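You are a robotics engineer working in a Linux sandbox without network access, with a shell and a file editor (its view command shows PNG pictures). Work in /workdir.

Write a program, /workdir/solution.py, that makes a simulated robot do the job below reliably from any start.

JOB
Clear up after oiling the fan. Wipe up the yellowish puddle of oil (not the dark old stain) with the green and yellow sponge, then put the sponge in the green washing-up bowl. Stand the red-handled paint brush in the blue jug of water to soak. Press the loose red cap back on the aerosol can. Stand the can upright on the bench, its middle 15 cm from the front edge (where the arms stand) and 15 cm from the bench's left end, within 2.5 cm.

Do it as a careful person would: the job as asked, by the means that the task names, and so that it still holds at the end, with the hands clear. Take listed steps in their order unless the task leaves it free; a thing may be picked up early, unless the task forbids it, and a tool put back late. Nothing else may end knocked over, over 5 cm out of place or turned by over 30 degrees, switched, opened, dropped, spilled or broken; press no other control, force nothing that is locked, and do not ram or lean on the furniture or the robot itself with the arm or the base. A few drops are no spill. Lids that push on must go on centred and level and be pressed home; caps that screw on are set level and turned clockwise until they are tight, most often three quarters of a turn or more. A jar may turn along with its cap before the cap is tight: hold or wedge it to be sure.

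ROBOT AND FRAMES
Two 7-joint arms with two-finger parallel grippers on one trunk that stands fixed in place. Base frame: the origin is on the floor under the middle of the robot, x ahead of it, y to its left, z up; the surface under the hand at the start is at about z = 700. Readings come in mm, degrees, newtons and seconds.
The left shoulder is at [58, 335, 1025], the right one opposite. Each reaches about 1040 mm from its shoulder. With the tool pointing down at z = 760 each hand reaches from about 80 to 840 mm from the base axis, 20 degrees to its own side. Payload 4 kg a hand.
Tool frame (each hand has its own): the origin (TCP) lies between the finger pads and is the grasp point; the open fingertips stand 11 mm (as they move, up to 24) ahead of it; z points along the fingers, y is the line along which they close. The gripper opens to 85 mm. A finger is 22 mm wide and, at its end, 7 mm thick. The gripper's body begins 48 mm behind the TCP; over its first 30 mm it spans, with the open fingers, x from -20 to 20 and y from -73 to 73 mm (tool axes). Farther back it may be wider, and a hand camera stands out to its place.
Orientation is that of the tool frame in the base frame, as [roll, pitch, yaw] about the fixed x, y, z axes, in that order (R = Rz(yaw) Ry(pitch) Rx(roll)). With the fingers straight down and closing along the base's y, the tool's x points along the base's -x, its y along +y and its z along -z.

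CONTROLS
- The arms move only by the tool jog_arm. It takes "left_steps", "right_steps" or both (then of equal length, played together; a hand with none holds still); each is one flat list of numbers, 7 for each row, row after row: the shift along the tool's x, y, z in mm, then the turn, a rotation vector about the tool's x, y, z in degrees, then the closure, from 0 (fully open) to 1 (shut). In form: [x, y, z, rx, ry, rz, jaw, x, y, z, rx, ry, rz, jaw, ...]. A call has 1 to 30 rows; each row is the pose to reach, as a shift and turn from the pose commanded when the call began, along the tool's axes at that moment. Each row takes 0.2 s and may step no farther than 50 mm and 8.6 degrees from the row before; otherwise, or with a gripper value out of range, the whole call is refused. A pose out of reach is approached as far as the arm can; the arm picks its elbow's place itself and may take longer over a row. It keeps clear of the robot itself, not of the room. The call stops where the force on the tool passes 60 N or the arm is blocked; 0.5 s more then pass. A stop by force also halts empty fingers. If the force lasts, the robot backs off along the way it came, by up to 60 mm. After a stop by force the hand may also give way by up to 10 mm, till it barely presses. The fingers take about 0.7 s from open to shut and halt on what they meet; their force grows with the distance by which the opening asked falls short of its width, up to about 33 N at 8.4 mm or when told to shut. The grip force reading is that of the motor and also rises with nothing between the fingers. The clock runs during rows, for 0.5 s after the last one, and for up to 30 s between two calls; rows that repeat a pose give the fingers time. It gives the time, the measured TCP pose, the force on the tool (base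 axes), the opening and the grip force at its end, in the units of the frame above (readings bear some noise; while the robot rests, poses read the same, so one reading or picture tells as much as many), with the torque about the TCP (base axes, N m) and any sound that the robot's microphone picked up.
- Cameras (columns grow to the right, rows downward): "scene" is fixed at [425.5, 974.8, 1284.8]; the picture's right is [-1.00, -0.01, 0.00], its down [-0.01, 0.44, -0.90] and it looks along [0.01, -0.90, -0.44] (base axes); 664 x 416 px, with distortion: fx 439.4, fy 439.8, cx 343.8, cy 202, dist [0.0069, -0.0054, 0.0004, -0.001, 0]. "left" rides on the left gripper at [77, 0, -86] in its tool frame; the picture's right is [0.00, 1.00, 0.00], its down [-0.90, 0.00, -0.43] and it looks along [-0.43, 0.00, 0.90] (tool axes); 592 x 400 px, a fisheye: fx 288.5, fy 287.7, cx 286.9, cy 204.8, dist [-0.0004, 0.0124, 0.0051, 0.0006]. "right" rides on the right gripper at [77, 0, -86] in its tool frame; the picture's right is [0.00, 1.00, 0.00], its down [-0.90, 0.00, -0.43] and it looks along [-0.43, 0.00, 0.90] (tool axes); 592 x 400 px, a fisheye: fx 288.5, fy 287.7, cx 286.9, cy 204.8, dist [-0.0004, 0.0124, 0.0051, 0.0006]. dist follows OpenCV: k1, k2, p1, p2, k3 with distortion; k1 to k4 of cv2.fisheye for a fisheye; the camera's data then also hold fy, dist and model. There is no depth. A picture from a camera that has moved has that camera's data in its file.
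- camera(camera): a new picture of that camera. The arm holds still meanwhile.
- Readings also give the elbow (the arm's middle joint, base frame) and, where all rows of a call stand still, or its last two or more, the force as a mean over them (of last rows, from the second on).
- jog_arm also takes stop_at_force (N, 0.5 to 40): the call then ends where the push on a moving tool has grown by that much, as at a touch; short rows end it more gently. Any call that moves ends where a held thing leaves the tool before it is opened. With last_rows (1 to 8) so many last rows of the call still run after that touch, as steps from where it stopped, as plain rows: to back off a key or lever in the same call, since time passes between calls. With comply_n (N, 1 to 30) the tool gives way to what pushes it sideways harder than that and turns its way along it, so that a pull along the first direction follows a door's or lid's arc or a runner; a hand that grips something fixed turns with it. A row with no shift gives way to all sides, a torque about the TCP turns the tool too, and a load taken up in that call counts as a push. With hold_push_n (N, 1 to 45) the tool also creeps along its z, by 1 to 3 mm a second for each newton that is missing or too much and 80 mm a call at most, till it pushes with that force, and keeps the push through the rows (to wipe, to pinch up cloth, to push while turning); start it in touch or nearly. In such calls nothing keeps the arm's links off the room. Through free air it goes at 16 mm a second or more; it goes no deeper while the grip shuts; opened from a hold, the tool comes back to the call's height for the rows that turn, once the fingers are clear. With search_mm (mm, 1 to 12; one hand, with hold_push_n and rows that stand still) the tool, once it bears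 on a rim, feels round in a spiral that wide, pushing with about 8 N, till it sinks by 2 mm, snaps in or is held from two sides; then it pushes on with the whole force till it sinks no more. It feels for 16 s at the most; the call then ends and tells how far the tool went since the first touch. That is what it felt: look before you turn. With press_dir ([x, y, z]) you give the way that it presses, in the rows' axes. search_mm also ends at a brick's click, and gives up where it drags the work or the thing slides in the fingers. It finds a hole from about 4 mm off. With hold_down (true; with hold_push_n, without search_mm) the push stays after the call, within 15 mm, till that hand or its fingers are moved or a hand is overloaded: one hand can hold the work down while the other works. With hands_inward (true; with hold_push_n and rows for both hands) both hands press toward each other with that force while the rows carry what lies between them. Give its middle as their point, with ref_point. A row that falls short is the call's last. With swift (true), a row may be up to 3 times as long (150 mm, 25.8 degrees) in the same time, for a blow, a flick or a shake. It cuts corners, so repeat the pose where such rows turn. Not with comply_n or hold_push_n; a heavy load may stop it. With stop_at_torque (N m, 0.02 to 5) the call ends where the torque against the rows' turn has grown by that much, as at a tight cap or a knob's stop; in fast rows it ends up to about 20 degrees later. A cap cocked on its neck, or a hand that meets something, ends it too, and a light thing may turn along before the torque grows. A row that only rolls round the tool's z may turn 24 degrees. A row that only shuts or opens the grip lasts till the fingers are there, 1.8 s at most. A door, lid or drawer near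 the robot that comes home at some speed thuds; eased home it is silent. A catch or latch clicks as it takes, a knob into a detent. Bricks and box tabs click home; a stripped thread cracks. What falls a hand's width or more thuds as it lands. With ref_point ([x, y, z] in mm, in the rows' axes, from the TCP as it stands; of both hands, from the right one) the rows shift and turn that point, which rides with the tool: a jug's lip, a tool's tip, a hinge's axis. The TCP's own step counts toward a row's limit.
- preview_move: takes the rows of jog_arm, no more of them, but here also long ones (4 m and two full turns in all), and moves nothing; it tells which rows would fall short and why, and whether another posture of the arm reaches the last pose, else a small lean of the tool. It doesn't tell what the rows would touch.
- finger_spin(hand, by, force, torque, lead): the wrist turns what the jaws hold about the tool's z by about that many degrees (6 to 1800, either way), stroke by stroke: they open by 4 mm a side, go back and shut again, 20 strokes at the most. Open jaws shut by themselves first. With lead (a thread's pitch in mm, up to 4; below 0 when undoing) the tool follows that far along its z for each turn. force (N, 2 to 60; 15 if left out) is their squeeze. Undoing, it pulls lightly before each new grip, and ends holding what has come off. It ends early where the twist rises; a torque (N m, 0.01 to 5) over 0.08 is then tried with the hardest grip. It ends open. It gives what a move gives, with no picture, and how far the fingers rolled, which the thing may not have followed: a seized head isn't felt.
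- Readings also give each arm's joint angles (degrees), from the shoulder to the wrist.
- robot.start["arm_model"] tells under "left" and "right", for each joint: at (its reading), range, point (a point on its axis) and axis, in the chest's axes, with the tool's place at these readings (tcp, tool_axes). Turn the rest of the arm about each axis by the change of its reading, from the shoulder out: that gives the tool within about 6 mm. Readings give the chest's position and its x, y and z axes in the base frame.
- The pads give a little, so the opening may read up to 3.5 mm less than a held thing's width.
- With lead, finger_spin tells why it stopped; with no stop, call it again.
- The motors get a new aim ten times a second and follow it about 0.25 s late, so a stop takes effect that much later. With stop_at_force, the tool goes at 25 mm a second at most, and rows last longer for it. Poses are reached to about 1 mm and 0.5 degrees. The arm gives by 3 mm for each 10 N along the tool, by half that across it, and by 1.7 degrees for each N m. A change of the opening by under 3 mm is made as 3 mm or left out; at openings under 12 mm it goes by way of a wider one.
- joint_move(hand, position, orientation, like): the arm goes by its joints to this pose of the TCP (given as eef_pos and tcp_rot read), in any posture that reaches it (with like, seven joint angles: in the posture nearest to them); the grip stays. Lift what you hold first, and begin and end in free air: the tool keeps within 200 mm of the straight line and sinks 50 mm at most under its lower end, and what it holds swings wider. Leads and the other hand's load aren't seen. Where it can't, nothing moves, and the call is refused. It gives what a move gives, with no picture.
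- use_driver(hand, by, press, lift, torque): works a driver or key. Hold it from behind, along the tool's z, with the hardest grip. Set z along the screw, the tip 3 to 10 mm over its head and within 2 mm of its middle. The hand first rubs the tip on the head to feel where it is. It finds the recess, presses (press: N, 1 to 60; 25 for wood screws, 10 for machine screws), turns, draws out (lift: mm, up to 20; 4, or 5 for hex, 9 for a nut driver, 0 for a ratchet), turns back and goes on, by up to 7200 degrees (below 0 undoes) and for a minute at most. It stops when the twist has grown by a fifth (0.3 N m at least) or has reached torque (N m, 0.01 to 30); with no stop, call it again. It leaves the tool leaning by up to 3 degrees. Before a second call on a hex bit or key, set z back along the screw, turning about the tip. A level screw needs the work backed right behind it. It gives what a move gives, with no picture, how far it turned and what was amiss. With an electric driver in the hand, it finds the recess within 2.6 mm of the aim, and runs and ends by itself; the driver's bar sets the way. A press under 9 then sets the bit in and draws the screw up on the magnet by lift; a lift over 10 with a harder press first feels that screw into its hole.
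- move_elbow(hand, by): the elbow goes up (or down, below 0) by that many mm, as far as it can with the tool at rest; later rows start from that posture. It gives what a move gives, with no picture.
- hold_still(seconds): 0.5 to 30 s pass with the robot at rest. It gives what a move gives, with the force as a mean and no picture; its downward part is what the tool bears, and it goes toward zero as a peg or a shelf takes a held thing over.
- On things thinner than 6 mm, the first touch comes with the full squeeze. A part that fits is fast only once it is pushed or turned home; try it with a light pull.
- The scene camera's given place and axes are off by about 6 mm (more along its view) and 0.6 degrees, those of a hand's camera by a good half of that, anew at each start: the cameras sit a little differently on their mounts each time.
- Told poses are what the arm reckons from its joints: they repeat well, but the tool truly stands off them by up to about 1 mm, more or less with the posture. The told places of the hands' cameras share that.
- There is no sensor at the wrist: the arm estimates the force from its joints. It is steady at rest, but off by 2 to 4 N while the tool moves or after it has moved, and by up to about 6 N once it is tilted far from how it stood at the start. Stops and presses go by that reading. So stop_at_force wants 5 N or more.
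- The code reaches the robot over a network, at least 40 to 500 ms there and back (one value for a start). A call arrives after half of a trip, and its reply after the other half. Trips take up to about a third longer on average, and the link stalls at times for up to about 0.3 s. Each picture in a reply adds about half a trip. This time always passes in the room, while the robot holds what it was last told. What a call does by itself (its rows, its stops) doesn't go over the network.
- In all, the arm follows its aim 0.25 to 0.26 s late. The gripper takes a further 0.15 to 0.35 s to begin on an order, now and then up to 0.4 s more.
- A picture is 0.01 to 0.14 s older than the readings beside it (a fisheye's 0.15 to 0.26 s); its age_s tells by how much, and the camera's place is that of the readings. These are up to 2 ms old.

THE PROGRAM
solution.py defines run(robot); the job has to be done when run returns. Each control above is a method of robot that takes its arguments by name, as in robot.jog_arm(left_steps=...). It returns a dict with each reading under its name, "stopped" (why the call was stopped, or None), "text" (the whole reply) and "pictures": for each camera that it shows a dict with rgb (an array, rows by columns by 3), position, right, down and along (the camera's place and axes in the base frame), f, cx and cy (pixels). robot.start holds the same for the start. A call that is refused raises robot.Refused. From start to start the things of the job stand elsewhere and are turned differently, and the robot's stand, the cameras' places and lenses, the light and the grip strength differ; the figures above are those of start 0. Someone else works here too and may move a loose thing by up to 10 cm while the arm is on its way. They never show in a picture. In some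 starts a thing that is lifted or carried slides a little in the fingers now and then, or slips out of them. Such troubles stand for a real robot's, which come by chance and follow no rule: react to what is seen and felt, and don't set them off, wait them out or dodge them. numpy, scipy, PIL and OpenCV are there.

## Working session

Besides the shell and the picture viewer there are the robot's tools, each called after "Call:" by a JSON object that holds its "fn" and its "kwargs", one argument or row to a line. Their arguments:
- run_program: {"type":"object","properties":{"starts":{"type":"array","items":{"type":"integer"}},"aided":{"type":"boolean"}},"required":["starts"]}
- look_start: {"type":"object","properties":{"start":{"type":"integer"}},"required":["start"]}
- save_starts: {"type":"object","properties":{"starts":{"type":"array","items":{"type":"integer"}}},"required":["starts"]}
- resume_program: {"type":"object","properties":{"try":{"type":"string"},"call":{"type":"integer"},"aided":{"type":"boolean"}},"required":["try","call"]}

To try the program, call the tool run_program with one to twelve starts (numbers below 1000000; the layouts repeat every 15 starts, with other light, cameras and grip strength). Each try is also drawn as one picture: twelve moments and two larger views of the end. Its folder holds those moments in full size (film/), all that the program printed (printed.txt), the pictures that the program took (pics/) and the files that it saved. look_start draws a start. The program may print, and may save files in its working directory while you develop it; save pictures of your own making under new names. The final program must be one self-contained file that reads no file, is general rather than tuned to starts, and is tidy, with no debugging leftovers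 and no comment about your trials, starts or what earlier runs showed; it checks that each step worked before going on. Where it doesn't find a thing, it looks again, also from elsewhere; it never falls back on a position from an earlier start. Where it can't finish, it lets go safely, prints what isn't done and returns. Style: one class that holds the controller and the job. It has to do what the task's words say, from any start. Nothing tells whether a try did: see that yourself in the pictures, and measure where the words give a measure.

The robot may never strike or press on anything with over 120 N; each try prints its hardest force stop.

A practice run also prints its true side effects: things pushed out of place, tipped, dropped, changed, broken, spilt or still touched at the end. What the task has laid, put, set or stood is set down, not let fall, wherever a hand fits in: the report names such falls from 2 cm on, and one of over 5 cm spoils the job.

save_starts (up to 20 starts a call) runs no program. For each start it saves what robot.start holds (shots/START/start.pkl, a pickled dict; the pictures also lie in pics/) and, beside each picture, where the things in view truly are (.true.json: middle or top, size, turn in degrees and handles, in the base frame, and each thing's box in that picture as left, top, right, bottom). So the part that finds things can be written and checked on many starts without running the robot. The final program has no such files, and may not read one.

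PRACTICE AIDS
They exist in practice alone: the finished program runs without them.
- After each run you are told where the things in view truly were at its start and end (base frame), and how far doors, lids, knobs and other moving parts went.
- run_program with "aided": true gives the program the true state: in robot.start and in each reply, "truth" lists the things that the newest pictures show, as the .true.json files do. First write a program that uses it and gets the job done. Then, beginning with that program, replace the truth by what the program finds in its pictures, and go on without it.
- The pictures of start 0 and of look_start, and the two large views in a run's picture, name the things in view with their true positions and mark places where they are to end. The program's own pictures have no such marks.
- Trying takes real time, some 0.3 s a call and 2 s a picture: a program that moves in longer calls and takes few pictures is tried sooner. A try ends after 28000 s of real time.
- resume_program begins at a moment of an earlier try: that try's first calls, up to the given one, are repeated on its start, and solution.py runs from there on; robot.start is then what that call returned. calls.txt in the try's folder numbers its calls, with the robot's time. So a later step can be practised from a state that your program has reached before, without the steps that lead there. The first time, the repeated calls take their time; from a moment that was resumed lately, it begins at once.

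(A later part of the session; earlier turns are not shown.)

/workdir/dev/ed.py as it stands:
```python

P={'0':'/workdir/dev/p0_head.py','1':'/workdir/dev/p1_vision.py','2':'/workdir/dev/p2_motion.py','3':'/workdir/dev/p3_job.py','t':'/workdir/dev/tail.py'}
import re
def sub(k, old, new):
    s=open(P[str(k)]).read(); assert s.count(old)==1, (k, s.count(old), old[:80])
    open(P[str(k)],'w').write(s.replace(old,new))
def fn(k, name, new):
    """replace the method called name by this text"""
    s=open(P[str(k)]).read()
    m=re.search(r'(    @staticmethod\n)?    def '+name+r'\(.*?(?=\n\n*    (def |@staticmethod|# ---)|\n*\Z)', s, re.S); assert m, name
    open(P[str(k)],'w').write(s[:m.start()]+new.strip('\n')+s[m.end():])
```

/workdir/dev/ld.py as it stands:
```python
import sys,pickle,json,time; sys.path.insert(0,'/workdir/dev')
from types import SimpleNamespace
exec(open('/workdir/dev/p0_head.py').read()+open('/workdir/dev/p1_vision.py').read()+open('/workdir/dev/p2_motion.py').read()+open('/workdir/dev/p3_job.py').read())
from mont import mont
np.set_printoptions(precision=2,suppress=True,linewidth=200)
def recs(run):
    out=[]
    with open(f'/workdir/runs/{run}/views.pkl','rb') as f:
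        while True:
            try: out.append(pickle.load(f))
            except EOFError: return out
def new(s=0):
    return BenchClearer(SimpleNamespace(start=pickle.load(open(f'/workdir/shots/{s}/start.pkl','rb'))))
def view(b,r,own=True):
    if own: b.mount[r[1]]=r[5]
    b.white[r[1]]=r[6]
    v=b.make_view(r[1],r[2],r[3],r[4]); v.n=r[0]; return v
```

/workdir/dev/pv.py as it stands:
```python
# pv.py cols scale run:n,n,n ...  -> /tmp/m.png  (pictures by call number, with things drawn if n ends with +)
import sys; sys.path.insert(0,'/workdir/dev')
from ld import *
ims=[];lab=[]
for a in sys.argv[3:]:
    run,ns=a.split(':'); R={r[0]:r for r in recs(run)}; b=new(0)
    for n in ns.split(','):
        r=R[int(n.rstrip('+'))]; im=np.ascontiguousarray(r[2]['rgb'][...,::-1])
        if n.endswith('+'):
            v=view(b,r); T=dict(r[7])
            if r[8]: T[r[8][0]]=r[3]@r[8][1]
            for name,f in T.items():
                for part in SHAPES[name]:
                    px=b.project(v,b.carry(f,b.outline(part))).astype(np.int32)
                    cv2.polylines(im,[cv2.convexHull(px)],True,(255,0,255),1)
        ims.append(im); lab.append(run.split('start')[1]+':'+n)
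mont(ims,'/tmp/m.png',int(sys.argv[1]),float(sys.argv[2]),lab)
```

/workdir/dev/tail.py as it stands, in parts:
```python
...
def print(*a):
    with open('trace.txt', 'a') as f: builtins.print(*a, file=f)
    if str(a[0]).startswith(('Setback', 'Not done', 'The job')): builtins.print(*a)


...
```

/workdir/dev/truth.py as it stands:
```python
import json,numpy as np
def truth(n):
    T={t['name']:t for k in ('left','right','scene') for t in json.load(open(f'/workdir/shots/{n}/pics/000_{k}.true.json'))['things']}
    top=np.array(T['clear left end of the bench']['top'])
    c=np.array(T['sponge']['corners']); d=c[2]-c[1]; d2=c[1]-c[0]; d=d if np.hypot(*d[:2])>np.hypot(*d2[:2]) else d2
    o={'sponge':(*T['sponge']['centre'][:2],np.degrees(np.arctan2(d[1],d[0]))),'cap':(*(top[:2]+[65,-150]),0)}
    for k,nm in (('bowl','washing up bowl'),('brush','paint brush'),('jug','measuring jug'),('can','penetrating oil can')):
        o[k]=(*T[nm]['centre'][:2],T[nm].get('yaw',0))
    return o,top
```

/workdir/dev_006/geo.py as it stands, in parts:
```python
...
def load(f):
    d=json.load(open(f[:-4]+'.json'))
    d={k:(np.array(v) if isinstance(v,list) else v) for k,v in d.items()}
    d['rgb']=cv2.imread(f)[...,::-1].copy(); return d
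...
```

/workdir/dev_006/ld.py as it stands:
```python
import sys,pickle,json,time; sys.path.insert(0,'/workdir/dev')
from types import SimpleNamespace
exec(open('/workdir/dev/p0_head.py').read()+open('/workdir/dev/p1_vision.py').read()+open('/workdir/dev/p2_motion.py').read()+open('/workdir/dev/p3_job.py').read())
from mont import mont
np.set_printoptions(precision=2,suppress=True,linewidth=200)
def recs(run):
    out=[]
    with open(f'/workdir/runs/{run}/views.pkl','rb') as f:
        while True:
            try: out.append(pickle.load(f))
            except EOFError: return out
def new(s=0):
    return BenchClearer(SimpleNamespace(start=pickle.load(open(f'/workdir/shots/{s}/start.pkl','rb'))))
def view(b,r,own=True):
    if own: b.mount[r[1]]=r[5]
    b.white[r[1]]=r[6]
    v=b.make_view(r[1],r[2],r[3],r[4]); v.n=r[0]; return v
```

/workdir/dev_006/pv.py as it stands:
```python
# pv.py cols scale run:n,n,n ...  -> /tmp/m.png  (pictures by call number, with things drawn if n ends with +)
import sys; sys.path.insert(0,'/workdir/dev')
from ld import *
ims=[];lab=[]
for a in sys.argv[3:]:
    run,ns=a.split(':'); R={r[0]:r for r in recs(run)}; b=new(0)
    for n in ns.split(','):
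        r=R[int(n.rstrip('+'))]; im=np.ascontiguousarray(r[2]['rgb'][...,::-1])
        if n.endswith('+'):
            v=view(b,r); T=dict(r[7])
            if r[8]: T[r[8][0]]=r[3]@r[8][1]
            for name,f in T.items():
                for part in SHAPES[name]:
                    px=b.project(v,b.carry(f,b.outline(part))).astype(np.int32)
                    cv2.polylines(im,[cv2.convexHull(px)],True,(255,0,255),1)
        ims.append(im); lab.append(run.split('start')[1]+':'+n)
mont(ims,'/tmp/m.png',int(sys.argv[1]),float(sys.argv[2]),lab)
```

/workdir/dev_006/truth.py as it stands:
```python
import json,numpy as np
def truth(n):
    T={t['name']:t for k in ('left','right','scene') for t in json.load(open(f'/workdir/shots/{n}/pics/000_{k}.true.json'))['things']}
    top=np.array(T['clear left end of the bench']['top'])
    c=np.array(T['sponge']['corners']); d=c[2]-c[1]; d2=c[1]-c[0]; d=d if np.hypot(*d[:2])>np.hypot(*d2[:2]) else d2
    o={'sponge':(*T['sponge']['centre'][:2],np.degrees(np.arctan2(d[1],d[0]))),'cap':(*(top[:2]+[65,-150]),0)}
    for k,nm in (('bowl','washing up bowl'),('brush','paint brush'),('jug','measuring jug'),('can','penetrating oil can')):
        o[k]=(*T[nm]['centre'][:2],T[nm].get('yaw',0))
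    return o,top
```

Call:
{"fn": "run_program", "kwargs": {
  "starts": [38,35,39,33,37,44,36,31,32,40,42,43]
}}

```text
start 38: the program ran to its end; ended at 464 s after 274 calls; force stops 0; side effects: none; picture: runs/007_start38/film.png
truly, at the start (base frame, mm): sponge middle [899.0, 47.0, 716.0]; washing up bowl middle [859.0, 274.0, 775.0], turned 86.0 degrees; paint brush middle [574.0, -136.0, 708.0], turned 88.0 degrees; measuring jug middle [343.0, -323.0, 772.0], turned -110.0 degrees; penetrating oil can middle [353.0, -46.0, 781.0], turned 26.0 degrees; clear left end of the bench top [525.0, 180.0, 700.0], turned -90.0 degrees
truly, at the end (base frame, mm): washing up bowl middle [859.0, 274.0, 775.0], turned 86.0 degrees; paint brush middle [355.0, -328.0, 801.0], turned 107.0 degrees; measuring jug middle [343.0, -323.0, 772.0], turned -110.0 degrees; penetrating oil can middle [420.0, 303.0, 781.0], turned 26.0 degrees; clear left end of the bench top [525.0, 180.0, 700.0], turned -90.0 degrees; lid middle [420.0, 303.0, 853.0], turned -11.0 degrees
truly, parts that move: fourth rim clip of the small front guard turns from 0 (shut) to 70 (open) degrees: 70 at the start, 70 to 70 on the way, 70 at the end; third rim clip of the small front guard turns from 0 (shut) to 70 (open) degrees: 70 at the start, 70 to 70 on the way, 70 at the end; spray bottle trigger turns from 0 (shut) to 20 (open) degrees: -0 at the start, -0 to -0 on the way, -0 at the end; fifth rim clip of the small front guard turns from 0 (shut) to 70 (open) degrees: 70 at the start, 70 to 70 on the way, 70 at the end
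Setback: the brush slipped out of the right hand
Setback: the brush slipped out of the right hand
The job is done.

start 35: the program ran to its end; ended at 324 s after 220 calls; force stops 0; side effects: none; picture: runs/007_start35/film.png
truly, at the start (base frame, mm): sponge middle [612.0, -194.0, 716.0]; washing up bowl middle [863.0, 53.0, 775.0], turned 94.0 degrees; paint brush middle [660.0, -280.0, 708.0], turned 5.0 degrees; measuring jug middle [340.0, -377.0, 772.0], turned 105.0 degrees; penetrating oil can middle [450.0, -170.0, 781.0], turned -90.0 degrees; clear left end of the bench top [525.0, 80.0, 700.0], turned -90.0 degrees; lid middle [590.0, -70.0, 723.0], turned -90.0 degrees; fourth rim clip of the small front guard middle [747.0, -473.0, 779.0], turned to 70.0 degrees (shut 0.0, open 70.0)
truly, at the end (base frame, mm): sponge middle [802.0, 73.0, 720.0]; washing up bowl middle [863.0, 53.0, 775.0], turned 94.0 degrees; paint brush middle [347.0, -371.0, 801.0], turned -100.0 degrees; measuring jug middle [340.0, -377.0, 772.0], turned 105.0 degrees; penetrating oil can middle [421.0, 198.0, 781.0], turned -88.0 degrees; clear left end of the bench top [525.0, 80.0, 700.0], turned -90.0 degrees; lid middle [421.0, 198.0, 853.0], turned -86.0 degrees
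truly, parts that move: fourth rim clip of the small front guard turns from 0 (shut) to 70 (open) degrees: 70 at the start, 70 to 70 on the way, 70 at the end; third rim clip of the small front guard turns from 0 (shut) to 70 (open) degrees: 70 at the start, 70 to 70 on the way, 70 at the end; fifth rim clip of the small front guard turns from 0 (shut) to 70 (open) degrees: 70 at the start, 70 to 70 on the way, 70 at the end
Setback: the jug can't be made out
Setback: the brush is out of reach
Setback: the brush is out of reach
Setback: the brush is out of reach
Not done: standing the brush in the jug

start 39: the program ran to its end; ended at 768 s after 993 calls; force stops 0; side effects: lubricant tipped; screwdriver was pushed out of place; picture: runs/007_start39/film.png
truly, at the start (base frame, mm): sponge middle [922.0, -172.0, 716.0]; washing up bowl middle [785.0, 82.0, 775.0], turned -84.0 degrees; paint brush middle [501.0, -186.0, 708.0], turned 81.0 degrees; measuring jug middle [288.0, -357.0, 772.0], turned -88.0 degrees; penetrating oil can middle [287.0, -99.0, 781.0], turned 137.0 degrees; clear left end of the bench top [475.0, 130.0, 700.0], turned -90.0 degrees; lid middle [540.0, -20.0, 723.0], turned -90.0 degrees
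truly, at the end (base frame, mm): sponge middle [806.0, 135.0, 720.0]; washing up bowl middle [785.0, 82.0, 775.0], turned -84.0 degrees; paint brush middle [283.0, -362.0, 802.0], turned 78.0 degrees; measuring jug middle [288.0, -357.0, 772.0], turned -88.0 degrees; penetrating oil can middle [313.0, 21.0, 733.0], turned 167.0 degrees; clear left end of the bench top [475.0, 130.0, 700.0], turned -90.0 degrees; fourth rim clip of the small front guard middle [697.0, -423.0, 779.0], turned to 70.0 degrees (shut 0.0, open 70.0)
truly, parts that move: fourth rim clip of the small front guard turns from 0 (shut) to 70 (open) degrees: 70 at the start, 70 to 70 on the way, 70 at the end; third rim clip of the small front guard turns from 0 (shut) to 70 (open) degrees: 70 at the start, 70 to 70 on the way, 70 at the end; spray bottle trigger turns from 0 (shut) to 20 (open) degrees: -0 at the start, -0 to -0 on the way, -0 at the end; fifth rim clip of the small front guard turns from 0 (shut) to 70 (open) degrees: 70 at the start, 70 to 70 on the way, 70 at the end; first rim clip of the small front guard turns from 0 (shut) to 70 (open) degrees: 70 at the start, 70 to 70 on the way, 70 at the end; left leg of the lap table turns from 0 (shut) to 97 (open) degrees: -0 at the start, -0 to -0 on the way, -0 at the end
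Setback: the right hand finds no way to set the sponge there
Setback: the right hand finds no way to set the sponge there
Setback: the right hand finds no way to set the sponge there
Setback: the right hand finds no way to set the sponge there
Setback: the right hand finds no way to set the sponge there
Setback: the right hand finds no way to set the sponge there
Setback: the right hand finds no way to set the sponge there
Setback: the right hand finds no way to set the sponge there
Setback: the right hand finds no way to set the sponge there
Setback: the right hand finds no way to set the sponge there
Setback: the right hand finds no way to set the sponge there
Setback: the right hand finds no way to set the sponge there
Setback: the sponge is nowhere to be seen
Setback: the sponge is nowhere to be seen
Setback: the jug can't be made out
Setback: the brush is out of reach
Setback: the brush is out of reach
Setback: the brush is out of reach
Setback: the capped can is nowhere to be seen
Setback: the capped can is nowhere to be seen
Setback: the capped can is nowhere to be seen
Setback: the capped can is nowhere to be seen
Not done: wiping up the oil; standing the brush in the jug; standing the can in its place

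start 33: the program ran to its end; ended at 486 s after 405 calls; force stops 0; side effects: none; picture: runs/007_start33/film.png
truly, at the start (base frame, mm): sponge middle [859.0, -4.0, 716.0]; washing up bowl middle [778.0, 207.0, 775.0], turned 1.0 degrees; paint brush middle [691.0, -125.0, 708.0], turned 157.0 degrees; measuring jug middle [360.0, -498.0, 772.0], turned 77.0 degrees; penetrating oil can middle [430.0, -38.0, 781.0], turned -165.0 degrees; clear left end of the bench top [475.0, 180.0, 700.0], turned -90.0 degrees; lid middle [540.0, 30.0, 723.0], turned -90.0 degrees
truly, at the end (base frame, mm): sponge middle [804.0, 211.0, 720.0]; washing up bowl middle [778.0, 207.0, 775.0], turned 1.0 degrees; paint brush middle [352.0, -536.0, 800.0], turned 72.0 degrees; measuring jug middle [360.0, -498.0, 772.0], turned 77.0 degrees; penetrating oil can middle [371.0, 298.0, 781.0], turned -166.0 degrees; clear left end of the bench top [475.0, 180.0, 700.0], turned -90.0 degrees; lid middle [371.0, 298.0, 853.0], turned -79.0 degrees; fourth rim clip of the small front guard middle [697.0, -373.0, 779.0], turned to 70.0 degrees (shut 0.0, open 70.0)
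truly, parts that move: fourth rim clip of the small front guard turns from 0 (shut) to 70 (open) degrees: 70 at the start, 70 to 70 on the way, 70 at the end; fifth rim clip of the small front guard turns from 0 (shut) to 70 (open) degrees: 70 at the start, 70 to 70 on the way, 70 at the end; third rim clip of the small front guard turns from 0 (shut) to 70 (open) degrees: 70 at the start, 70 to 70 on the way, 70 at the end; spray bottle trigger turns from 0 (shut) to 20 (open) degrees: -0 at the start, -0 to -0 on the way, -0 at the end; left leg of the lap table turns from 0 (shut) to 97 (open) degrees: -0 at the start, -0 to -0 on the way, -0 at the end; first rim clip of the small front guard turns from 0 (shut) to 70 (open) degrees: 70 at the start, 70 to 70 on the way, 70 at the end
Setback: the brush slipped out of the right hand
Setback: the right hand gets no view of the jug
Setback: the brush is nowhere to be seen
Setback: the left hand gets no view of the jug
Not done: standing the brush in the jug

start 37: the program ran to its end; ended at 385 s after 287 calls; force stops 0; side effects: none; picture: runs/007_start37/film.png
truly, at the start (base frame, mm): sponge middle [771.0, 49.0, 716.0]; washing up bowl middle [840.0, 309.0, 775.0], turned 94.0 degrees; paint brush middle [652.0, -80.0, 708.0], turned 170.0 degrees; measuring jug middle [432.0, -217.0, 772.0], turned 106.0 degrees; penetrating oil can middle [433.0, 162.0, 781.0], turned -172.0 degrees; clear left end of the bench top [475.0, 180.0, 700.0], turned -90.0 degrees; lid middle [540.0, 30.0, 723.0], turned -90.0 degrees
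truly, at the end (base frame, mm): washing up bowl middle [840.0, 309.0, 775.0], turned 94.0 degrees; paint brush middle [440.0, -211.0, 803.0], turned -103.0 degrees; measuring jug middle [432.0, -217.0, 772.0], turned 106.0 degrees; penetrating oil can middle [373.0, 298.0, 781.0], turned -172.0 degrees; clear left end of the bench top [475.0, 180.0, 700.0], turned -90.0 degrees; lid middle [373.0, 298.0, 853.0], turned -95.0 degrees; fourth rim clip of the small front guard middle [697.0, -373.0, 779.0], turned to 70.0 degrees (shut 0.0, open 70.0)
truly, parts that move: fourth rim clip of the small front guard turns from 0 (shut) to 70 (open) degrees: 70 at the start, 70 to 70 on the way, 70 at the end; fifth rim clip of the small front guard turns from 0 (shut) to 70 (open) degrees: 70 at the start, 70 to 70 on the way, 70 at the end; third rim clip of the small front guard turns from 0 (shut) to 70 (open) degrees: 70 at the start, 70 to 70 on the way, 70 at the end; left leg of the lap table turns from 0 (shut) to 97 (open) degrees: -0 at the start, -0 to -0 on the way, -0 at the end; first rim clip of the small front guard turns from 0 (shut) to 70 (open) degrees: 70 at the start, 70 to 70 on the way, 70 at the end
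Setback: the jug can't be made out
Setback: the brush is out of reach
Setback: the brush is out of reach
Setback: the brush is out of reach
Not done: standing the brush in the jug

start 44: the program ran to its end; ended at 515 s after 308 calls; force stops 0; side effects: none; picture: runs/007_start44/film.png
truly, at the start (base frame, mm): sponge middle [819.0, -134.0, 716.0]; washing up bowl middle [856.0, 208.0, 775.0], turned 171.0 degrees; paint brush middle [728.0, -228.0, 708.0], turned -13.0 degrees; measuring jug middle [426.0, -542.0, 772.0], turned -56.0 degrees; penetrating oil can middle [458.0, -91.0, 781.0], turned 49.0 degrees; clear left end of the bench top [525.0, 130.0, 700.0], turned -90.0 degrees; fourth rim clip of the small front guard middle [747.0, -423.0, 779.0], turned to 70.0 degrees (shut 0.0, open 70.0); lid middle [590.0, -20.0, 723.0], turned -90.0 degrees
truly, at the end (base frame, mm): sponge middle [854.0, 209.0, 720.0]; washing up bowl middle [856.0, 208.0, 775.0], turned 171.0 degrees; paint brush middle [437.0, -524.0, 801.0], turned -158.0 degrees; measuring jug middle [426.0, -542.0, 772.0], turned -56.0 degrees; penetrating oil can middle [421.0, 249.0, 781.0], turned 49.0 degrees; clear left end of the bench top [525.0, 130.0, 700.0], turned -90.0 degrees; lid middle [421.0, 249.0, 853.0], turned -92.0 degrees
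truly, parts that move: fourth rim clip of the small front guard turns from 0 (shut) to 70 (open) degrees: 70 at the start, 70 to 70 on the way, 70 at the end; third rim clip of the small front guard turns from 0 (shut) to 70 (open) degrees: 70 at the start, 70 to 70 on the way, 70 at the end; fifth rim clip of the small front guard turns from 0 (shut) to 70 (open) degrees: 70 at the start, 70 to 70 on the way, 70 at the end
Setback: the left hand finds no way to set the sponge there
Setback: the left hand finds no way to set the sponge there
Setback: the left hand finds no way to set the sponge there
Setback: the left hand finds no way to set the sponge there
Setback: the left hand was stopped: stopped in row 4 (left hand): the held thing left the tool; the commanded pose is now the measured one
Not done: wiping up the oil

start 36: the program ran to its end; ended at 538 s after 375 calls; force stops 0; side effects: none; picture: runs/007_start36/film.png
truly, at the start (base frame, mm): sponge middle [830.0, -247.0, 716.0]; washing up bowl middle [728.0, 248.0, 775.0], turned -174.0 degrees; paint brush middle [672.0, -191.0, 708.0], turned -165.0 degrees; measuring jug middle [361.0, -380.0, 772.0], turned 123.0 degrees; penetrating oil can middle [301.0, -94.0, 781.0], turned -112.0 degrees; clear left end of the bench top [475.0, 130.0, 700.0], turned -90.0 degrees; lid middle [540.0, -20.0, 723.0], turned -90.0 degrees
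truly, at the end (base frame, mm): sponge middle [727.0, 220.0, 720.0]; washing up bowl middle [728.0, 248.0, 775.0], turned -174.0 degrees; paint brush middle [365.0, -412.0, 801.0], turned 77.0 degrees; measuring jug middle [361.0, -380.0, 772.0], turned 123.0 degrees; penetrating oil can middle [373.0, 253.0, 781.0], turned -111.0 degrees; clear left end of the bench top [475.0, 130.0, 700.0], turned -90.0 degrees; lid middle [373.0, 253.0, 853.0], turned -36.0 degrees; fourth rim clip of the small front guard middle [697.0, -423.0, 779.0], turned to 70.0 degrees (shut 0.0, open 70.0)
truly, parts that move: fourth rim clip of the small front guard turns from 0 (shut) to 70 (open) degrees: 70 at the start, 70 to 70 on the way, 70 at the end; third rim clip of the small front guard turns from 0 (shut) to 70 (open) degrees: 70 at the start, 70 to 70 on the way, 70 at the end; fifth rim clip of the small front guard turns from 0 (shut) to 70 (open) degrees: 70 at the start, 70 to 70 on the way, 70 at the end; first rim clip of the small front guard turns from 0 (shut) to 70 (open) degrees: 70 at the start, 70 to 70 on the way, 70 at the end; left leg of the lap table turns from 0 (shut) to 97 (open) degrees: -0 at the start, -0 to -0 on the way, -0 at the end
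Setback: the right hand finds no way out
Setback: the right hand fell short of its aim
Setback: the right hand fell short of its aim
Setback: the jug is nowhere to be seen
Setback: the jug is nowhere to be seen
Setback: the brush is out of reach
Setback: the brush is out of reach
Not done: standing the brush in the jug

start 31: the program crashed; ended at 2 s after 10 calls; force stops 0; side effects: none; picture: runs/007_start31/film.png
truly, at the start (base frame, mm): sponge middle [747.0, -282.0, 716.0]; washing up bowl middle [871.0, 189.0, 775.0], turned 102.0 degrees; paint brush middle [648.0, -246.0, 708.0], turned -140.0 degrees; measuring jug middle [386.0, -356.0, 772.0], turned 25.0 degrees; penetrating oil can middle [489.0, -152.0, 781.0], turned 167.0 degrees; clear left end of the bench top [525.0, 80.0, 700.0], turned -90.0 degrees; lid middle [590.0, -70.0, 723.0], turned -90.0 degrees; fourth rim clip of the small front guard middle [747.0, -473.0, 779.0], turned to 70.0 degrees (shut 0.0, open 70.0)
truly, at the end (base frame, mm): sponge middle [747.0, -282.0, 716.0]; washing up bowl middle [871.0, 189.0, 775.0], turned 102.0 degrees; paint brush middle [648.0, -246.0, 708.0], turned -140.0 degrees; measuring jug middle [386.0, -356.0, 772.0], turned 25.0 degrees; penetrating oil can middle [489.0, -152.0, 781.0], turned 167.0 degrees; clear left end of the bench top [525.0, 80.0, 700.0], turned -90.0 degrees; lid middle [590.0, -70.0, 723.0], turned -90.0 degrees; fourth rim clip of the small front guard middle [747.0, -473.0, 779.0], turned to 70.0 degrees (shut 0.0, open 70.0)
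truly, parts that move: fourth rim clip of the small front guard turns from 0 (shut) to 70 (open) degrees: 70 at the start, 70 to 70 on the way, 70 at the end
solution.py", line 1270, in run
    surveyed = self.attempt(self.survey)
  File "solution.py", line 1256, in attempt
    step()
    ~~~~^^
  File "solution.py", line 781, in survey
    views += self.calibrate(hand, [view for view in own if view])
             ~~~~~~~~~~~~~~^^^^^^^^^^^^^^^^^^^^^^^^^^^^^^^^^^^^^^
  File "solution.py", line 300, in calibrate
    self.mount[hand] = least_squares(misfit, self.mount[hand], loss="cauchy", f_scale=scale).x
                       ~~~~~~~~~~~~~^^^^^^^^^^^^^^^^^^^^^^^^^^^^^^^^^^^^^^^^^^^^^^^^^^^^^^^^
    return func(*args, **kwargs)
    vector_fun = VectorFunction(
        fun_wrapped,
    ...<6 lines>...
        workers=workers
    )
    self._update_fun()
    ~~~~~~~~~~~~~~~~^^
    self.f = self.fun_wrapped(xp_copy(self.x))
             ~~~~~~~~~~~~~~~~^^^^^^^^^^^^^^^^^
    return np.atleast_1d(self.fun(x))
                         ~~~~~~~~^^^
    return self.f(x, *self.args, **self.kwargs)
           ~~~~~~^^^^^^^^^^^^^^^^^^^^^^^^^^^^^^
  File "solution.py", line 297, in misfit
    return np.concatenate([np.vstack(gaps)[:, :2].ravel(), mount / [4, 4, 4, 0.4, 0.4, 0.4]])
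                           ~~~~~~~~~^^^^^^
    return _nx.concatenate(arrs, 0, dtype=dtype, casting=casting)
           ~~~~~~~~~~~~~~~^^^^^^^^^^^^^^^^^^^^^^^^^^^^^^^^^^^^^^^
ValueError: need at least one array to concatenate

start 32: the program ran to its end; ended at 349 s after 254 calls; force stops 0; side effects: none; picture: runs/007_start32/film.png
truly, at the start (base frame, mm): sponge middle [574.0, -256.0, 716.0]; washing up bowl middle [753.0, 234.0, 775.0], turned -167.0 degrees; paint brush middle [679.0, -153.0, 708.0], turned 173.0 degrees; measuring jug middle [381.0, -378.0, 772.0], turned 161.0 degrees; penetrating oil can middle [410.0, -80.0, 781.0], turned -19.0 degrees; clear left end of the bench top [475.0, 130.0, 700.0], turned -90.0 degrees; lid middle [540.0, -20.0, 723.0], turned -90.0 degrees
truly, at the end (base frame, mm): sponge middle [760.0, 209.0, 720.0]; washing up bowl middle [753.0, 234.0, 775.0], turned -167.0 degrees; paint brush middle [402.0, -402.0, 800.0], turned 110.0 degrees; measuring jug middle [381.0, -378.0, 772.0], turned 161.0 degrees; penetrating oil can middle [371.0, 250.0, 781.0], turned -19.0 degrees; clear left end of the bench top [475.0, 130.0, 700.0], turned -90.0 degrees; lid middle [371.0, 250.0, 853.0], turned -85.0 degrees; fourth rim clip of the small front guard middle [697.0, -423.0, 779.0], turned to 70.0 degrees (shut 0.0, open 70.0)
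truly, parts that move: fourth rim clip of the small front guard turns from 0 (shut) to 70 (open) degrees: 70 at the start, 70 to 70 on the way, 70 at the end; third rim clip of the small front guard turns from 0 (shut) to 70 (open) degrees: 70 at the start, 70 to 70 on the way, 70 at the end; fifth rim clip of the small front guard turns from 0 (shut) to 70 (open) degrees: 70 at the start, 70 to 70 on the way, 70 at the end
Setback: the left hand finds no way to set the sponge there
Setback: the left hand finds no way to set the sponge there
Setback: the left hand finds no way to set the sponge there
Setback: the left hand finds no way to set the sponge there
Not done: wiping up the oil

start 40: the program ran to its end; ended at 395 s after 256 calls; force stops 0; side effects: none; picture: runs/007_start40/film.png
truly, at the start (base frame, mm): sponge middle [784.0, -280.0, 716.0]; washing up bowl middle [747.0, 237.0, 775.0], turned 2.0 degrees; paint brush middle [600.0, -178.0, 708.0], turned 122.0 degrees; measuring jug middle [356.0, -484.0, 772.0], turned 30.0 degrees; penetrating oil can middle [435.0, -107.0, 781.0], turned -51.0 degrees; clear left end of the bench top [475.0, 130.0, 700.0], turned -90.0 degrees; fourth rim clip of the small front guard middle [697.0, -423.0, 779.0], turned to 70.0 degrees (shut 0.0, open 70.0); lid middle [540.0, -20.0, 723.0], turned -90.0 degrees
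truly, at the end (base frame, mm): sponge middle [750.0, 209.0, 720.0]; washing up bowl middle [747.0, 237.0, 775.0], turned 2.0 degrees; paint brush middle [337.0, -511.0, 800.0], turned 76.0 degrees; measuring jug middle [356.0, -484.0, 772.0], turned 30.0 degrees; penetrating oil can middle [369.0, 252.0, 781.0], turned -50.0 degrees; clear left end of the bench top [475.0, 130.0, 700.0], turned -90.0 degrees; lid middle [369.0, 252.0, 853.0], turned -84.0 degrees; fourth rim clip of the small front guard middle [697.0, -423.0, 779.0], turned to 70.0 degrees (shut 0.0, open 70.0)
truly, parts that move: fourth rim clip of the small front guard turns from 0 (shut) to 70 (open) degrees: 70 at the start, 70 to 70 on the way, 70 at the end; third rim clip of the small front guard turns from 0 (shut) to 70 (open) degrees: 70 at the start, 70 to 70 on the way, 70 at the end; second rim clip of the small front guard turns from 0 (shut) to 70 (open) degrees: 70 at the start, 70 to 70 on the way, 70 at the end; fifth rim clip of the small front guard turns from 0 (shut) to 70 (open) degrees: 70 at the start, 70 to 70 on the way, 70 at the end
Setback: the cap came off the can
The job is done.

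start 42: the program ran to its end; ended at 487 s after 411 calls; force stops 0; side effects: none; picture: runs/007_start42/film.png
truly, at the start (base frame, mm): sponge middle [671.0, -285.0, 716.0]; washing up bowl middle [821.0, 126.0, 775.0], turned -180.0 degrees; paint brush middle [679.0, -172.0, 708.0], turned 0.0 degrees; measuring jug middle [507.0, -355.0, 772.0], turned 21.0 degrees; penetrating oil can middle [349.0, -111.0, 781.0], turned 46.0 degrees; clear left end of the bench top [475.0, 130.0, 700.0], turned -90.0 degrees; lid middle [540.0, -20.0, 723.0], turned -90.0 degrees
truly, at the end (base frame, mm): sponge middle [815.0, 154.0, 720.0]; washing up bowl middle [821.0, 126.0, 775.0], turned -180.0 degrees; paint brush middle [501.0, -379.0, 801.0], turned 114.0 degrees; measuring jug middle [507.0, -355.0, 772.0], turned 21.0 degrees; penetrating oil can middle [369.0, 250.0, 781.0], turned 46.0 degrees; clear left end of the bench top [475.0, 130.0, 700.0], turned -90.0 degrees; lid middle [369.0, 250.0, 853.0], turned -85.0 degrees; fourth rim clip of the small front guard middle [697.0, -423.0, 779.0], turned to 70.0 degrees (shut 0.0, open 70.0)
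truly, parts that move: fourth rim clip of the small front guard turns from 0 (shut) to 70 (open) degrees: 70 at the start, 70 to 70 on the way, 70 at the end; third rim clip of the small front guard turns from 0 (shut) to 70 (open) degrees: 70 at the start, 70 to 70 on the way, 70 at the end; fifth rim clip of the small front guard turns from 0 (shut) to 70 (open) degrees: 70 at the start, 70 to 70 on the way, 70 at the end
Setback: the jug is nowhere to be seen
Setback: the brush is out of reach
Setback: the brush is out of reach
Setback: the brush is out of reach
Not done: standing the brush in the jug

start 43: the program ran to its end; ended at 257 s after 170 calls; force stops 0; side effects: none; picture: runs/007_start43/film.png
truly, at the start (base frame, mm): sponge middle [757.0, -160.0, 716.0]; washing up bowl middle [684.0, 212.0, 775.0], turned -174.0 degrees; paint brush middle [598.0, -241.0, 708.0], turned 88.0 degrees; measuring jug middle [285.0, -474.0, 772.0], turned 79.0 degrees; penetrating oil can middle [351.0, -169.0, 781.0], turned -171.0 degrees; clear left end of the bench top [475.0, 80.0, 700.0], turned -90.0 degrees; fourth rim clip of the small front guard middle [697.0, -473.0, 779.0], turned to 70.0 degrees (shut 0.0, open 70.0)
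truly, at the end (base frame, mm): sponge middle [717.0, 191.0, 720.0]; washing up bowl middle [684.0, 212.0, 775.0], turned -174.0 degrees; paint brush middle [277.0, -513.0, 802.0], turned 84.0 degrees; measuring jug middle [285.0, -474.0, 772.0], turned 79.0 degrees; penetrating oil can middle [367.0, 200.0, 781.0], turned -171.0 degrees; clear left end of the bench top [475.0, 80.0, 700.0], turned -90.0 degrees; lid middle [367.0, 200.0, 853.0], turned -109.0 degrees; fourth rim clip of the small front guard middle [697.0, -473.0, 779.0], turned to 70.0 degrees (shut 0.0, open 70.0)
truly, parts that move: fourth rim clip of the small front guard turns from 0 (shut) to 70 (open) degrees: 70 at the start, 70 to 70 on the way, 70 at the end; third rim clip of the small front guard turns from 0 (shut) to 70 (open) degrees: 70 at the start, 70 to 70 on the way, 70 at the end; fifth rim clip of the small front guard turns from 0 (shut) to 70 (open) degrees: 70 at the start, 70 to 70 on the way, 70 at the end
Setback: the left hand was stopped: stopped in row 4 (left hand): the held thing left the tool; the commanded pose is now the measured one
The job is done.
```

```bash
cd /workdir; cat runs/007_start31/trace.txt; cat runs/007_start31/calls.txt | cut -c1-200 | head -20; for s in 35 37 42; do echo == $s; grep -n "jug" runs/007_start$s/trace.txt | cut -c1-110 | head -24; done
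```

```text
#1 look right 
   preview: right hand would fall short: row 5, 6, 7, 8 (row 5: joint 6, 7 at its end (1 is at the shoulder); short by 2.0 mm and 113.0 degrees; another posture of the arm reaches th
   preview: right hand would fall short: row 5, 6, 7, 8 (row 5: joint 6, 7 at its end (1 is at the shoulder); short by 2.0 mm and 110.0 degrees; another posture of the arm reaches th
   preview: right hand would fall short: row 6, 7, 8, 9 (row 6: joint 6, 7 at its end (1 is at the shoulder); short by 2.0 mm and 104.0 degrees; another posture of the arm reaches th
   preview: right hand would fall short: row 6, 7, 8 (row 6: joint 6, 7 at its end (1 is at the shoulder); short by 9.0 mm and 99.0 degrees; another posture of the arm reaches the la
   preview: right hand would fall short: row 6, 7 (row 6: joint 6, 7 at its end (1 is at the shoulder); short by 9.0 mm and 97.0 degrees; another posture of the arm reaches the last 
   preview: right hand would fall short: row 6, 7, 8 (row 6: joint 6, 7 at its end (1 is at the shoulder); short by 10.0 mm and 102.0 degrees; another posture of the arm reaches the 
   preview: right hand would fall short: row 5 (row 5: joint 6, 7 at its end (1 is at the shoulder); short by 26.0 mm and 163.0 degrees; another posture of the arm reaches the last p
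   preview: right hand would fall short: row 6 (row 6: joint 6, 7 at its end (1 is at the shoulder); short by 23.0 mm and 164.0 degrees; another posture of the arm reaches the last p
   preview: right hand would fall short: row 5 (row 5: joint 6, 7 at its end (1 is at the shoulder); short by 25.0 mm and 165.0 degrees; another posture of the arm reaches the last p
1 0.1 s camera
2 0.5 s preview_move
3 0.7 s preview_move
4 1.0 s preview_move
5 1.2 s preview_move
6 1.4 s preview_move
7 1.6 s preview_move
8 1.8 s preview_move
9 2.1 s preview_move
10 2.3 s preview_move
== 35
21:  = spot(jug,[v,v,v]) (341,-387,700 103d) q0.84
97:> inspect(right,jug)
102:  = relocate(jug,v84) (351,-386,700 103d) q0.72
103:  = inspect(right,jug) (351,-386,700 103d) 
113:> inspect(right,jug)
117:  = spot(jug,[v98]) None q0.45
118:  = relocate(jug,v98) None q0.45
119:  = spot(jug,[v98]) None q0.45
120:  = relocate(jug,v98) None q0.45
127:  = spot(jug,[v102,v106]) None q0.45
134:  = spot(jug,[v110,v114]) (343,-379,700 107d) q0.72
138:  = spot(jug,[v118]) (322,-396,700 138d) q0.48
139:  = relocate(jug,v118) (322,-396,700 138d) q0.48
140:  = spot(jug,[v118]) (322,-396,700 138d) q0.48
141:  = relocate(jug,v118) (322,-396,700 138d) q0.48
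146:  = spot(jug,[v122]) None q0.45
147:  = relocate(jug,v122) None q0.45
148:  = spot(jug,[v122]) None q0.45
149:  = relocate(jug,v122) None q0.45
156:  = spot(jug,[v126,v130]) None q0.45
163:  = spot(jug,[v134,v138]) (344,-379,700 107d) q0.72
167:  = spot(jug,[v142]) (323,-396,700 138d) q0.49
168:  = relocate(jug,v142) (323,-396,700 138d) q0.49
169:  = spot(jug,[v142]) (323,-396,700 138d) q0.49
== 37
21:  = spot(jug,[v,v,v]) (435,-230,700 105d) q0.83
129:> inspect(right,jug)
134:  = relocate(jug,v118) (434,-230,700 105d) q0.75
135:  = inspect(right,jug) (434,-230,700 105d) 
146:> inspect(right,jug)
150:  = spot(jug,[v133]) None q0.45
151:  = relocate(jug,v133) None q0.45
158:  = spot(jug,[v137,v141]) None q0.45
165:  = spot(jug,[v145,v149]) (434,-233,700 107d) q0.47
169:  = spot(jug,[v153]) None q0.45
170:  = relocate(jug,v153) None q0.45
177:  = spot(jug,[v157,v161]) None q0.45
184:  = spot(jug,[v165,v169]) (434,-232,700 107d) q0.46
188:  = spot(jug,[v173]) None q0.45
189:  = relocate(jug,v173) None q0.45
196:  = spot(jug,[v177,v181]) None q0.45
203:  = spot(jug,[v185,v189]) (434,-233,700 107d) q0.47
207:  = spot(jug,[v193]) None q0.45
208:  = relocate(jug,v193) None q0.45
215:  = spot(jug,[v197,v201]) None q0.45
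222:  = spot(jug,[v205,v209]) (434,-233,700 107d) q0.47
226:  = spot(jug,[v213]) None q0.45
227:  = relocate(jug,v213) None q0.45
228:Setback: the jug can't be made out
== 42
20:  = spot(jug,[v,v,v]) (499,-363,700 24d) q0.84
158:> inspect(right,jug)
163:  = relocate(jug,v139) (507,-360,700 24d) q0.68
164:  = inspect(right,jug) (507,-360,700 24d) 
174:> inspect(right,jug)
178:  = spot(jug,[v153]) None q0.45
179:  = relocate(jug,v153) None q0.45
180:  = spot(jug,[v153]) None q0.45
181:  = relocate(jug,v153) None q0.45
189:  = spot(jug,[v157,v161]) None q0.45
196:  = spot(jug,[v165,v169]) None q0.45
203:  = spot(jug,[v173,v177]) None q0.45
210:  = spot(jug,[v181,v185]) None q0.45
217:  = spot(jug,[v189,v193]) None q0.45
225:  = spot(jug,[v199,v203]) None q0.45
232:  = spot(jug,[v207,v211]) None q0.45
239:  = spot(jug,[v215,v219]) None q0.45
246:  = spot(jug,[v223,v227]) (500,-362,700 17d) q0.70
251:  = spot(jug,[v233]) (512,-349,700 34d) q0.48
252:  = relocate(jug,v233) (512,-349,700 34d) q0.48
253:  = spot(jug,[v233]) (512,-349,700 34d) q0.48
254:  = relocate(jug,v233) (512,-349,700 34d) q0.48
259:  = spot(jug,[v237]) None q0.45
260:  = relocate(jug,v237) None q0.45
```

```bash
cd /workdir && python3 dev/pv.py 4 0.55 007_start35:84+,98,110,118 007_start37:118+,133,145,153 007_start42:139+,153,223,233; python3 - <<'E'
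import pickle
for n in range(15):
    s=pickle.load(open(f'/workdir/shots/{n}/start.pkl','rb'))
    print(n,[round(x) for x in s['left_joint angles']],[round(x) for x in s['right_joint angles']],s['left_tcp_rot'],s['right_tcp_rot'])
print(s['arm_model']['right']['range'])
E
tail -3 runs/007_start31/calls.txt; ls runs/007_start31 runs/007_start31/pics
```

```text
0 [-16, 11, -44, 76, 8, 96, 154] [-31, 17, -68, 80, 16, 93, 145] [-180.0, 0.0, 180.0] [180.0, 0.0, -180.0]
1 [10, 19, -27, 69, 8, 94, 144] [-53, 31, -91, 83, 32, 97, 146] [-180.0, 0.0, -180.0] [180.0, 0.1, 179.9]
2 [9, 17, -27, 70, 8, 94, 146] [-22, 14, -55, 75, 11, 96, 149] [180.0, 0.0, 180.0] [179.9, 0.2, 179.9]
3 [-21, 28, -57, 79, 23, 85, 146] [-3, 16, -37, 79, 9, 88, 147] [-180.0, 0.0, -180.0] [-180.0, 0.0, 180.0]
4 [-27, 24, -75, 80, 24, 93, 134] [-5, 18, -42, 83, 12, 83, 143] [179.9, 0.1, 180.0] [179.9, -0.1, -179.9]
5 [9, 19, -28, 77, 9, 86, 143] [-52, 30, -89, 82, 30, 97, 148] [-180.0, 0.0, 179.9] [180.0, 0.0, -180.0]
6 [24, 10, -17, 76, 3, 95, 140] [-42, 18, -77, 89, 17, 87, 145] [180.0, 0.0, 180.0] [180.0, 0.2, -179.9]
7 [59, 22, 84, 83, -22, 94, -157] [19, 23, -21, 80, 8, 78, 141] [180.0, 0.0, -180.0] [-180.0, 0.0, -179.9]
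8 [-13, 10, -38, 85, 6, 88, 156] [-24, 18, -60, 88, 16, 83, 143] [-180.0, 0.0, 180.0] [-180.0, 0.0, -180.0]
9 [32, 7, -3, 78, 0, 95, 145] [-30, 20, -69, 87, 18, 85, 141] [-180.0, 0.0, 179.9] [179.9, 0.0, 179.9]
10 [1, 20, -39, 78, 12, 86, 142] [-27, 16, -63, 79, 14, 94, 146] [-180.0, 0.0, 180.0] [-180.0, 0.0, -180.0]
11 [25, 4, -8, 80, 1, 96, 147] [-4, 19, -42, 85, 13, 81, 142] [-180.0, 0.0, -180.0] [-180.0, -0.1, 180.0]
12 [28, 11, -12, 75, 2, 94, 140] [-42, 18, -77, 89, 17, 87, 145] [179.9, -0.1, -180.0] [179.9, 0.1, 180.0]
13 [20, 22, -19, 69, 7, 90, 142] [-38, 34, -82, 81, 34, 93, 139] [-180.0, 0.0, 180.0] [-180.0, 0.1, -180.0]
14 [21, 22, -17, 68, 6, 91, 143] [-21, 18, -59, 85, 16, 86, 143] [180.0, 0.0, -180.0] [180.0, 0.1, -180.0]
[[-175.0, 175.0], [-126.0, 126.0], [-175.0, 175.0], [2.0, 145.0], [-175.0, 175.0], [-117.0, 117.0], [-175.0, 175.0]]
8 1.8 s preview_move
9 2.1 s preview_move
10 2.3 s preview_move
runs/007_start31:
calls.txt
film
film.png
pics
printed.txt
solution.py
trace.txt
views.pkl

runs/007_start31/pics:
000_left.json
000_left.png
000_right.json
000_right.png
000_scene.json
000_scene.png
001_right.json
001_right.png
```

View /tmp/m.png

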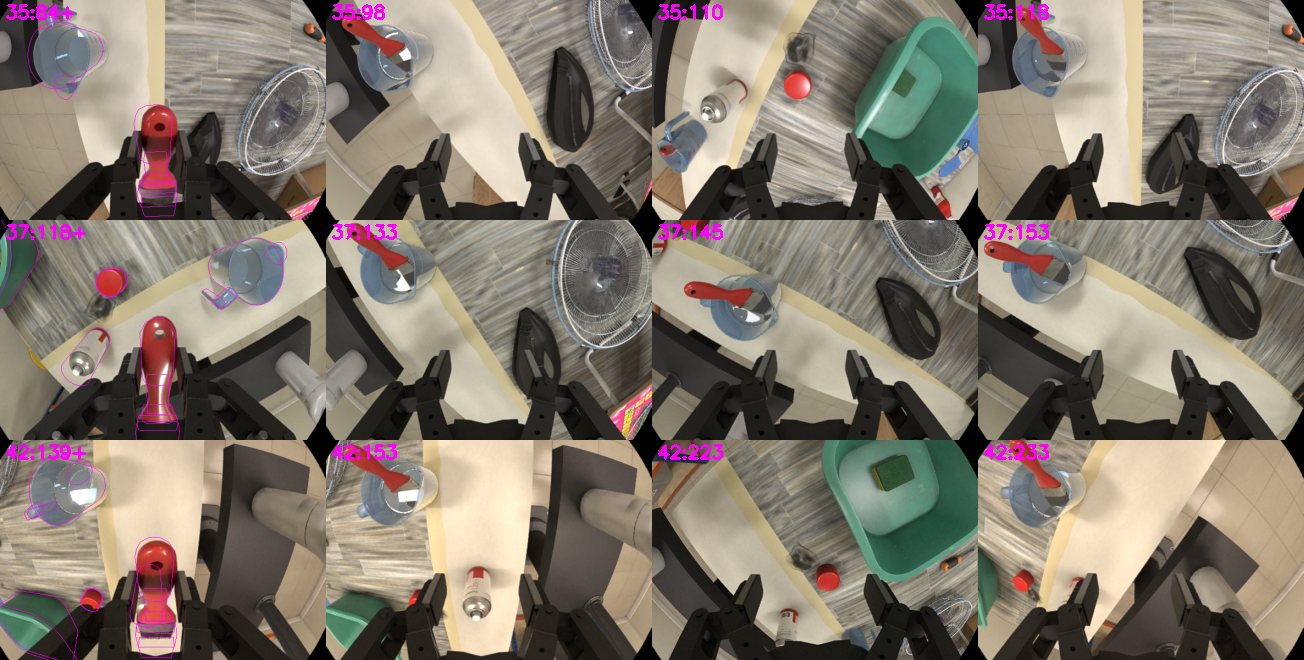

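Call:
{"fn": "save_starts", "kwargs": {
  "starts": [31,32,33,34,35,36,37,38,39,40,41,42,43,44,30]
}}

```text
shots/31: start.pkl, pics/000_scene.true.json, pics/000_right.true.json, pics/000_left.true.json
shots/32: start.pkl, pics/000_scene.true.json, pics/000_right.true.json, pics/000_left.true.json
shots/33: start.pkl, pics/000_scene.true.json, pics/000_right.true.json, pics/000_left.true.json
shots/34: start.pkl, pics/000_scene.true.json, pics/000_right.true.json, pics/000_left.true.json
shots/35: start.pkl, pics/000_scene.true.json, pics/000_right.true.json, pics/000_left.true.json
shots/36: start.pkl, pics/000_scene.true.json, pics/000_right.true.json, pics/000_left.true.json
shots/37: start.pkl, pics/000_scene.true.json, pics/000_right.true.json, pics/000_left.true.json
shots/38: start.pkl, pics/000_scene.true.json, pics/000_right.true.json, pics/000_left.true.json
shots/39: start.pkl, pics/000_scene.true.json, pics/000_right.true.json, pics/000_left.true.json
shots/40: start.pkl, pics/000_scene.true.json, pics/000_right.true.json, pics/000_left.true.json
shots/41: start.pkl, pics/000_scene.true.json, pics/000_right.true.json, pics/000_left.true.json
shots/42: start.pkl, pics/000_scene.true.json, pics/000_right.true.json, pics/000_left.true.json
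shots/43: start.pkl, pics/000_scene.true.json, pics/000_right.true.json, pics/000_left.true.json
shots/44: start.pkl, pics/000_scene.true.json, pics/000_right.true.json, pics/000_left.true.json
shots/30: start.pkl, pics/000_scene.true.json, pics/000_right.true.json, pics/000_left.true.json
```

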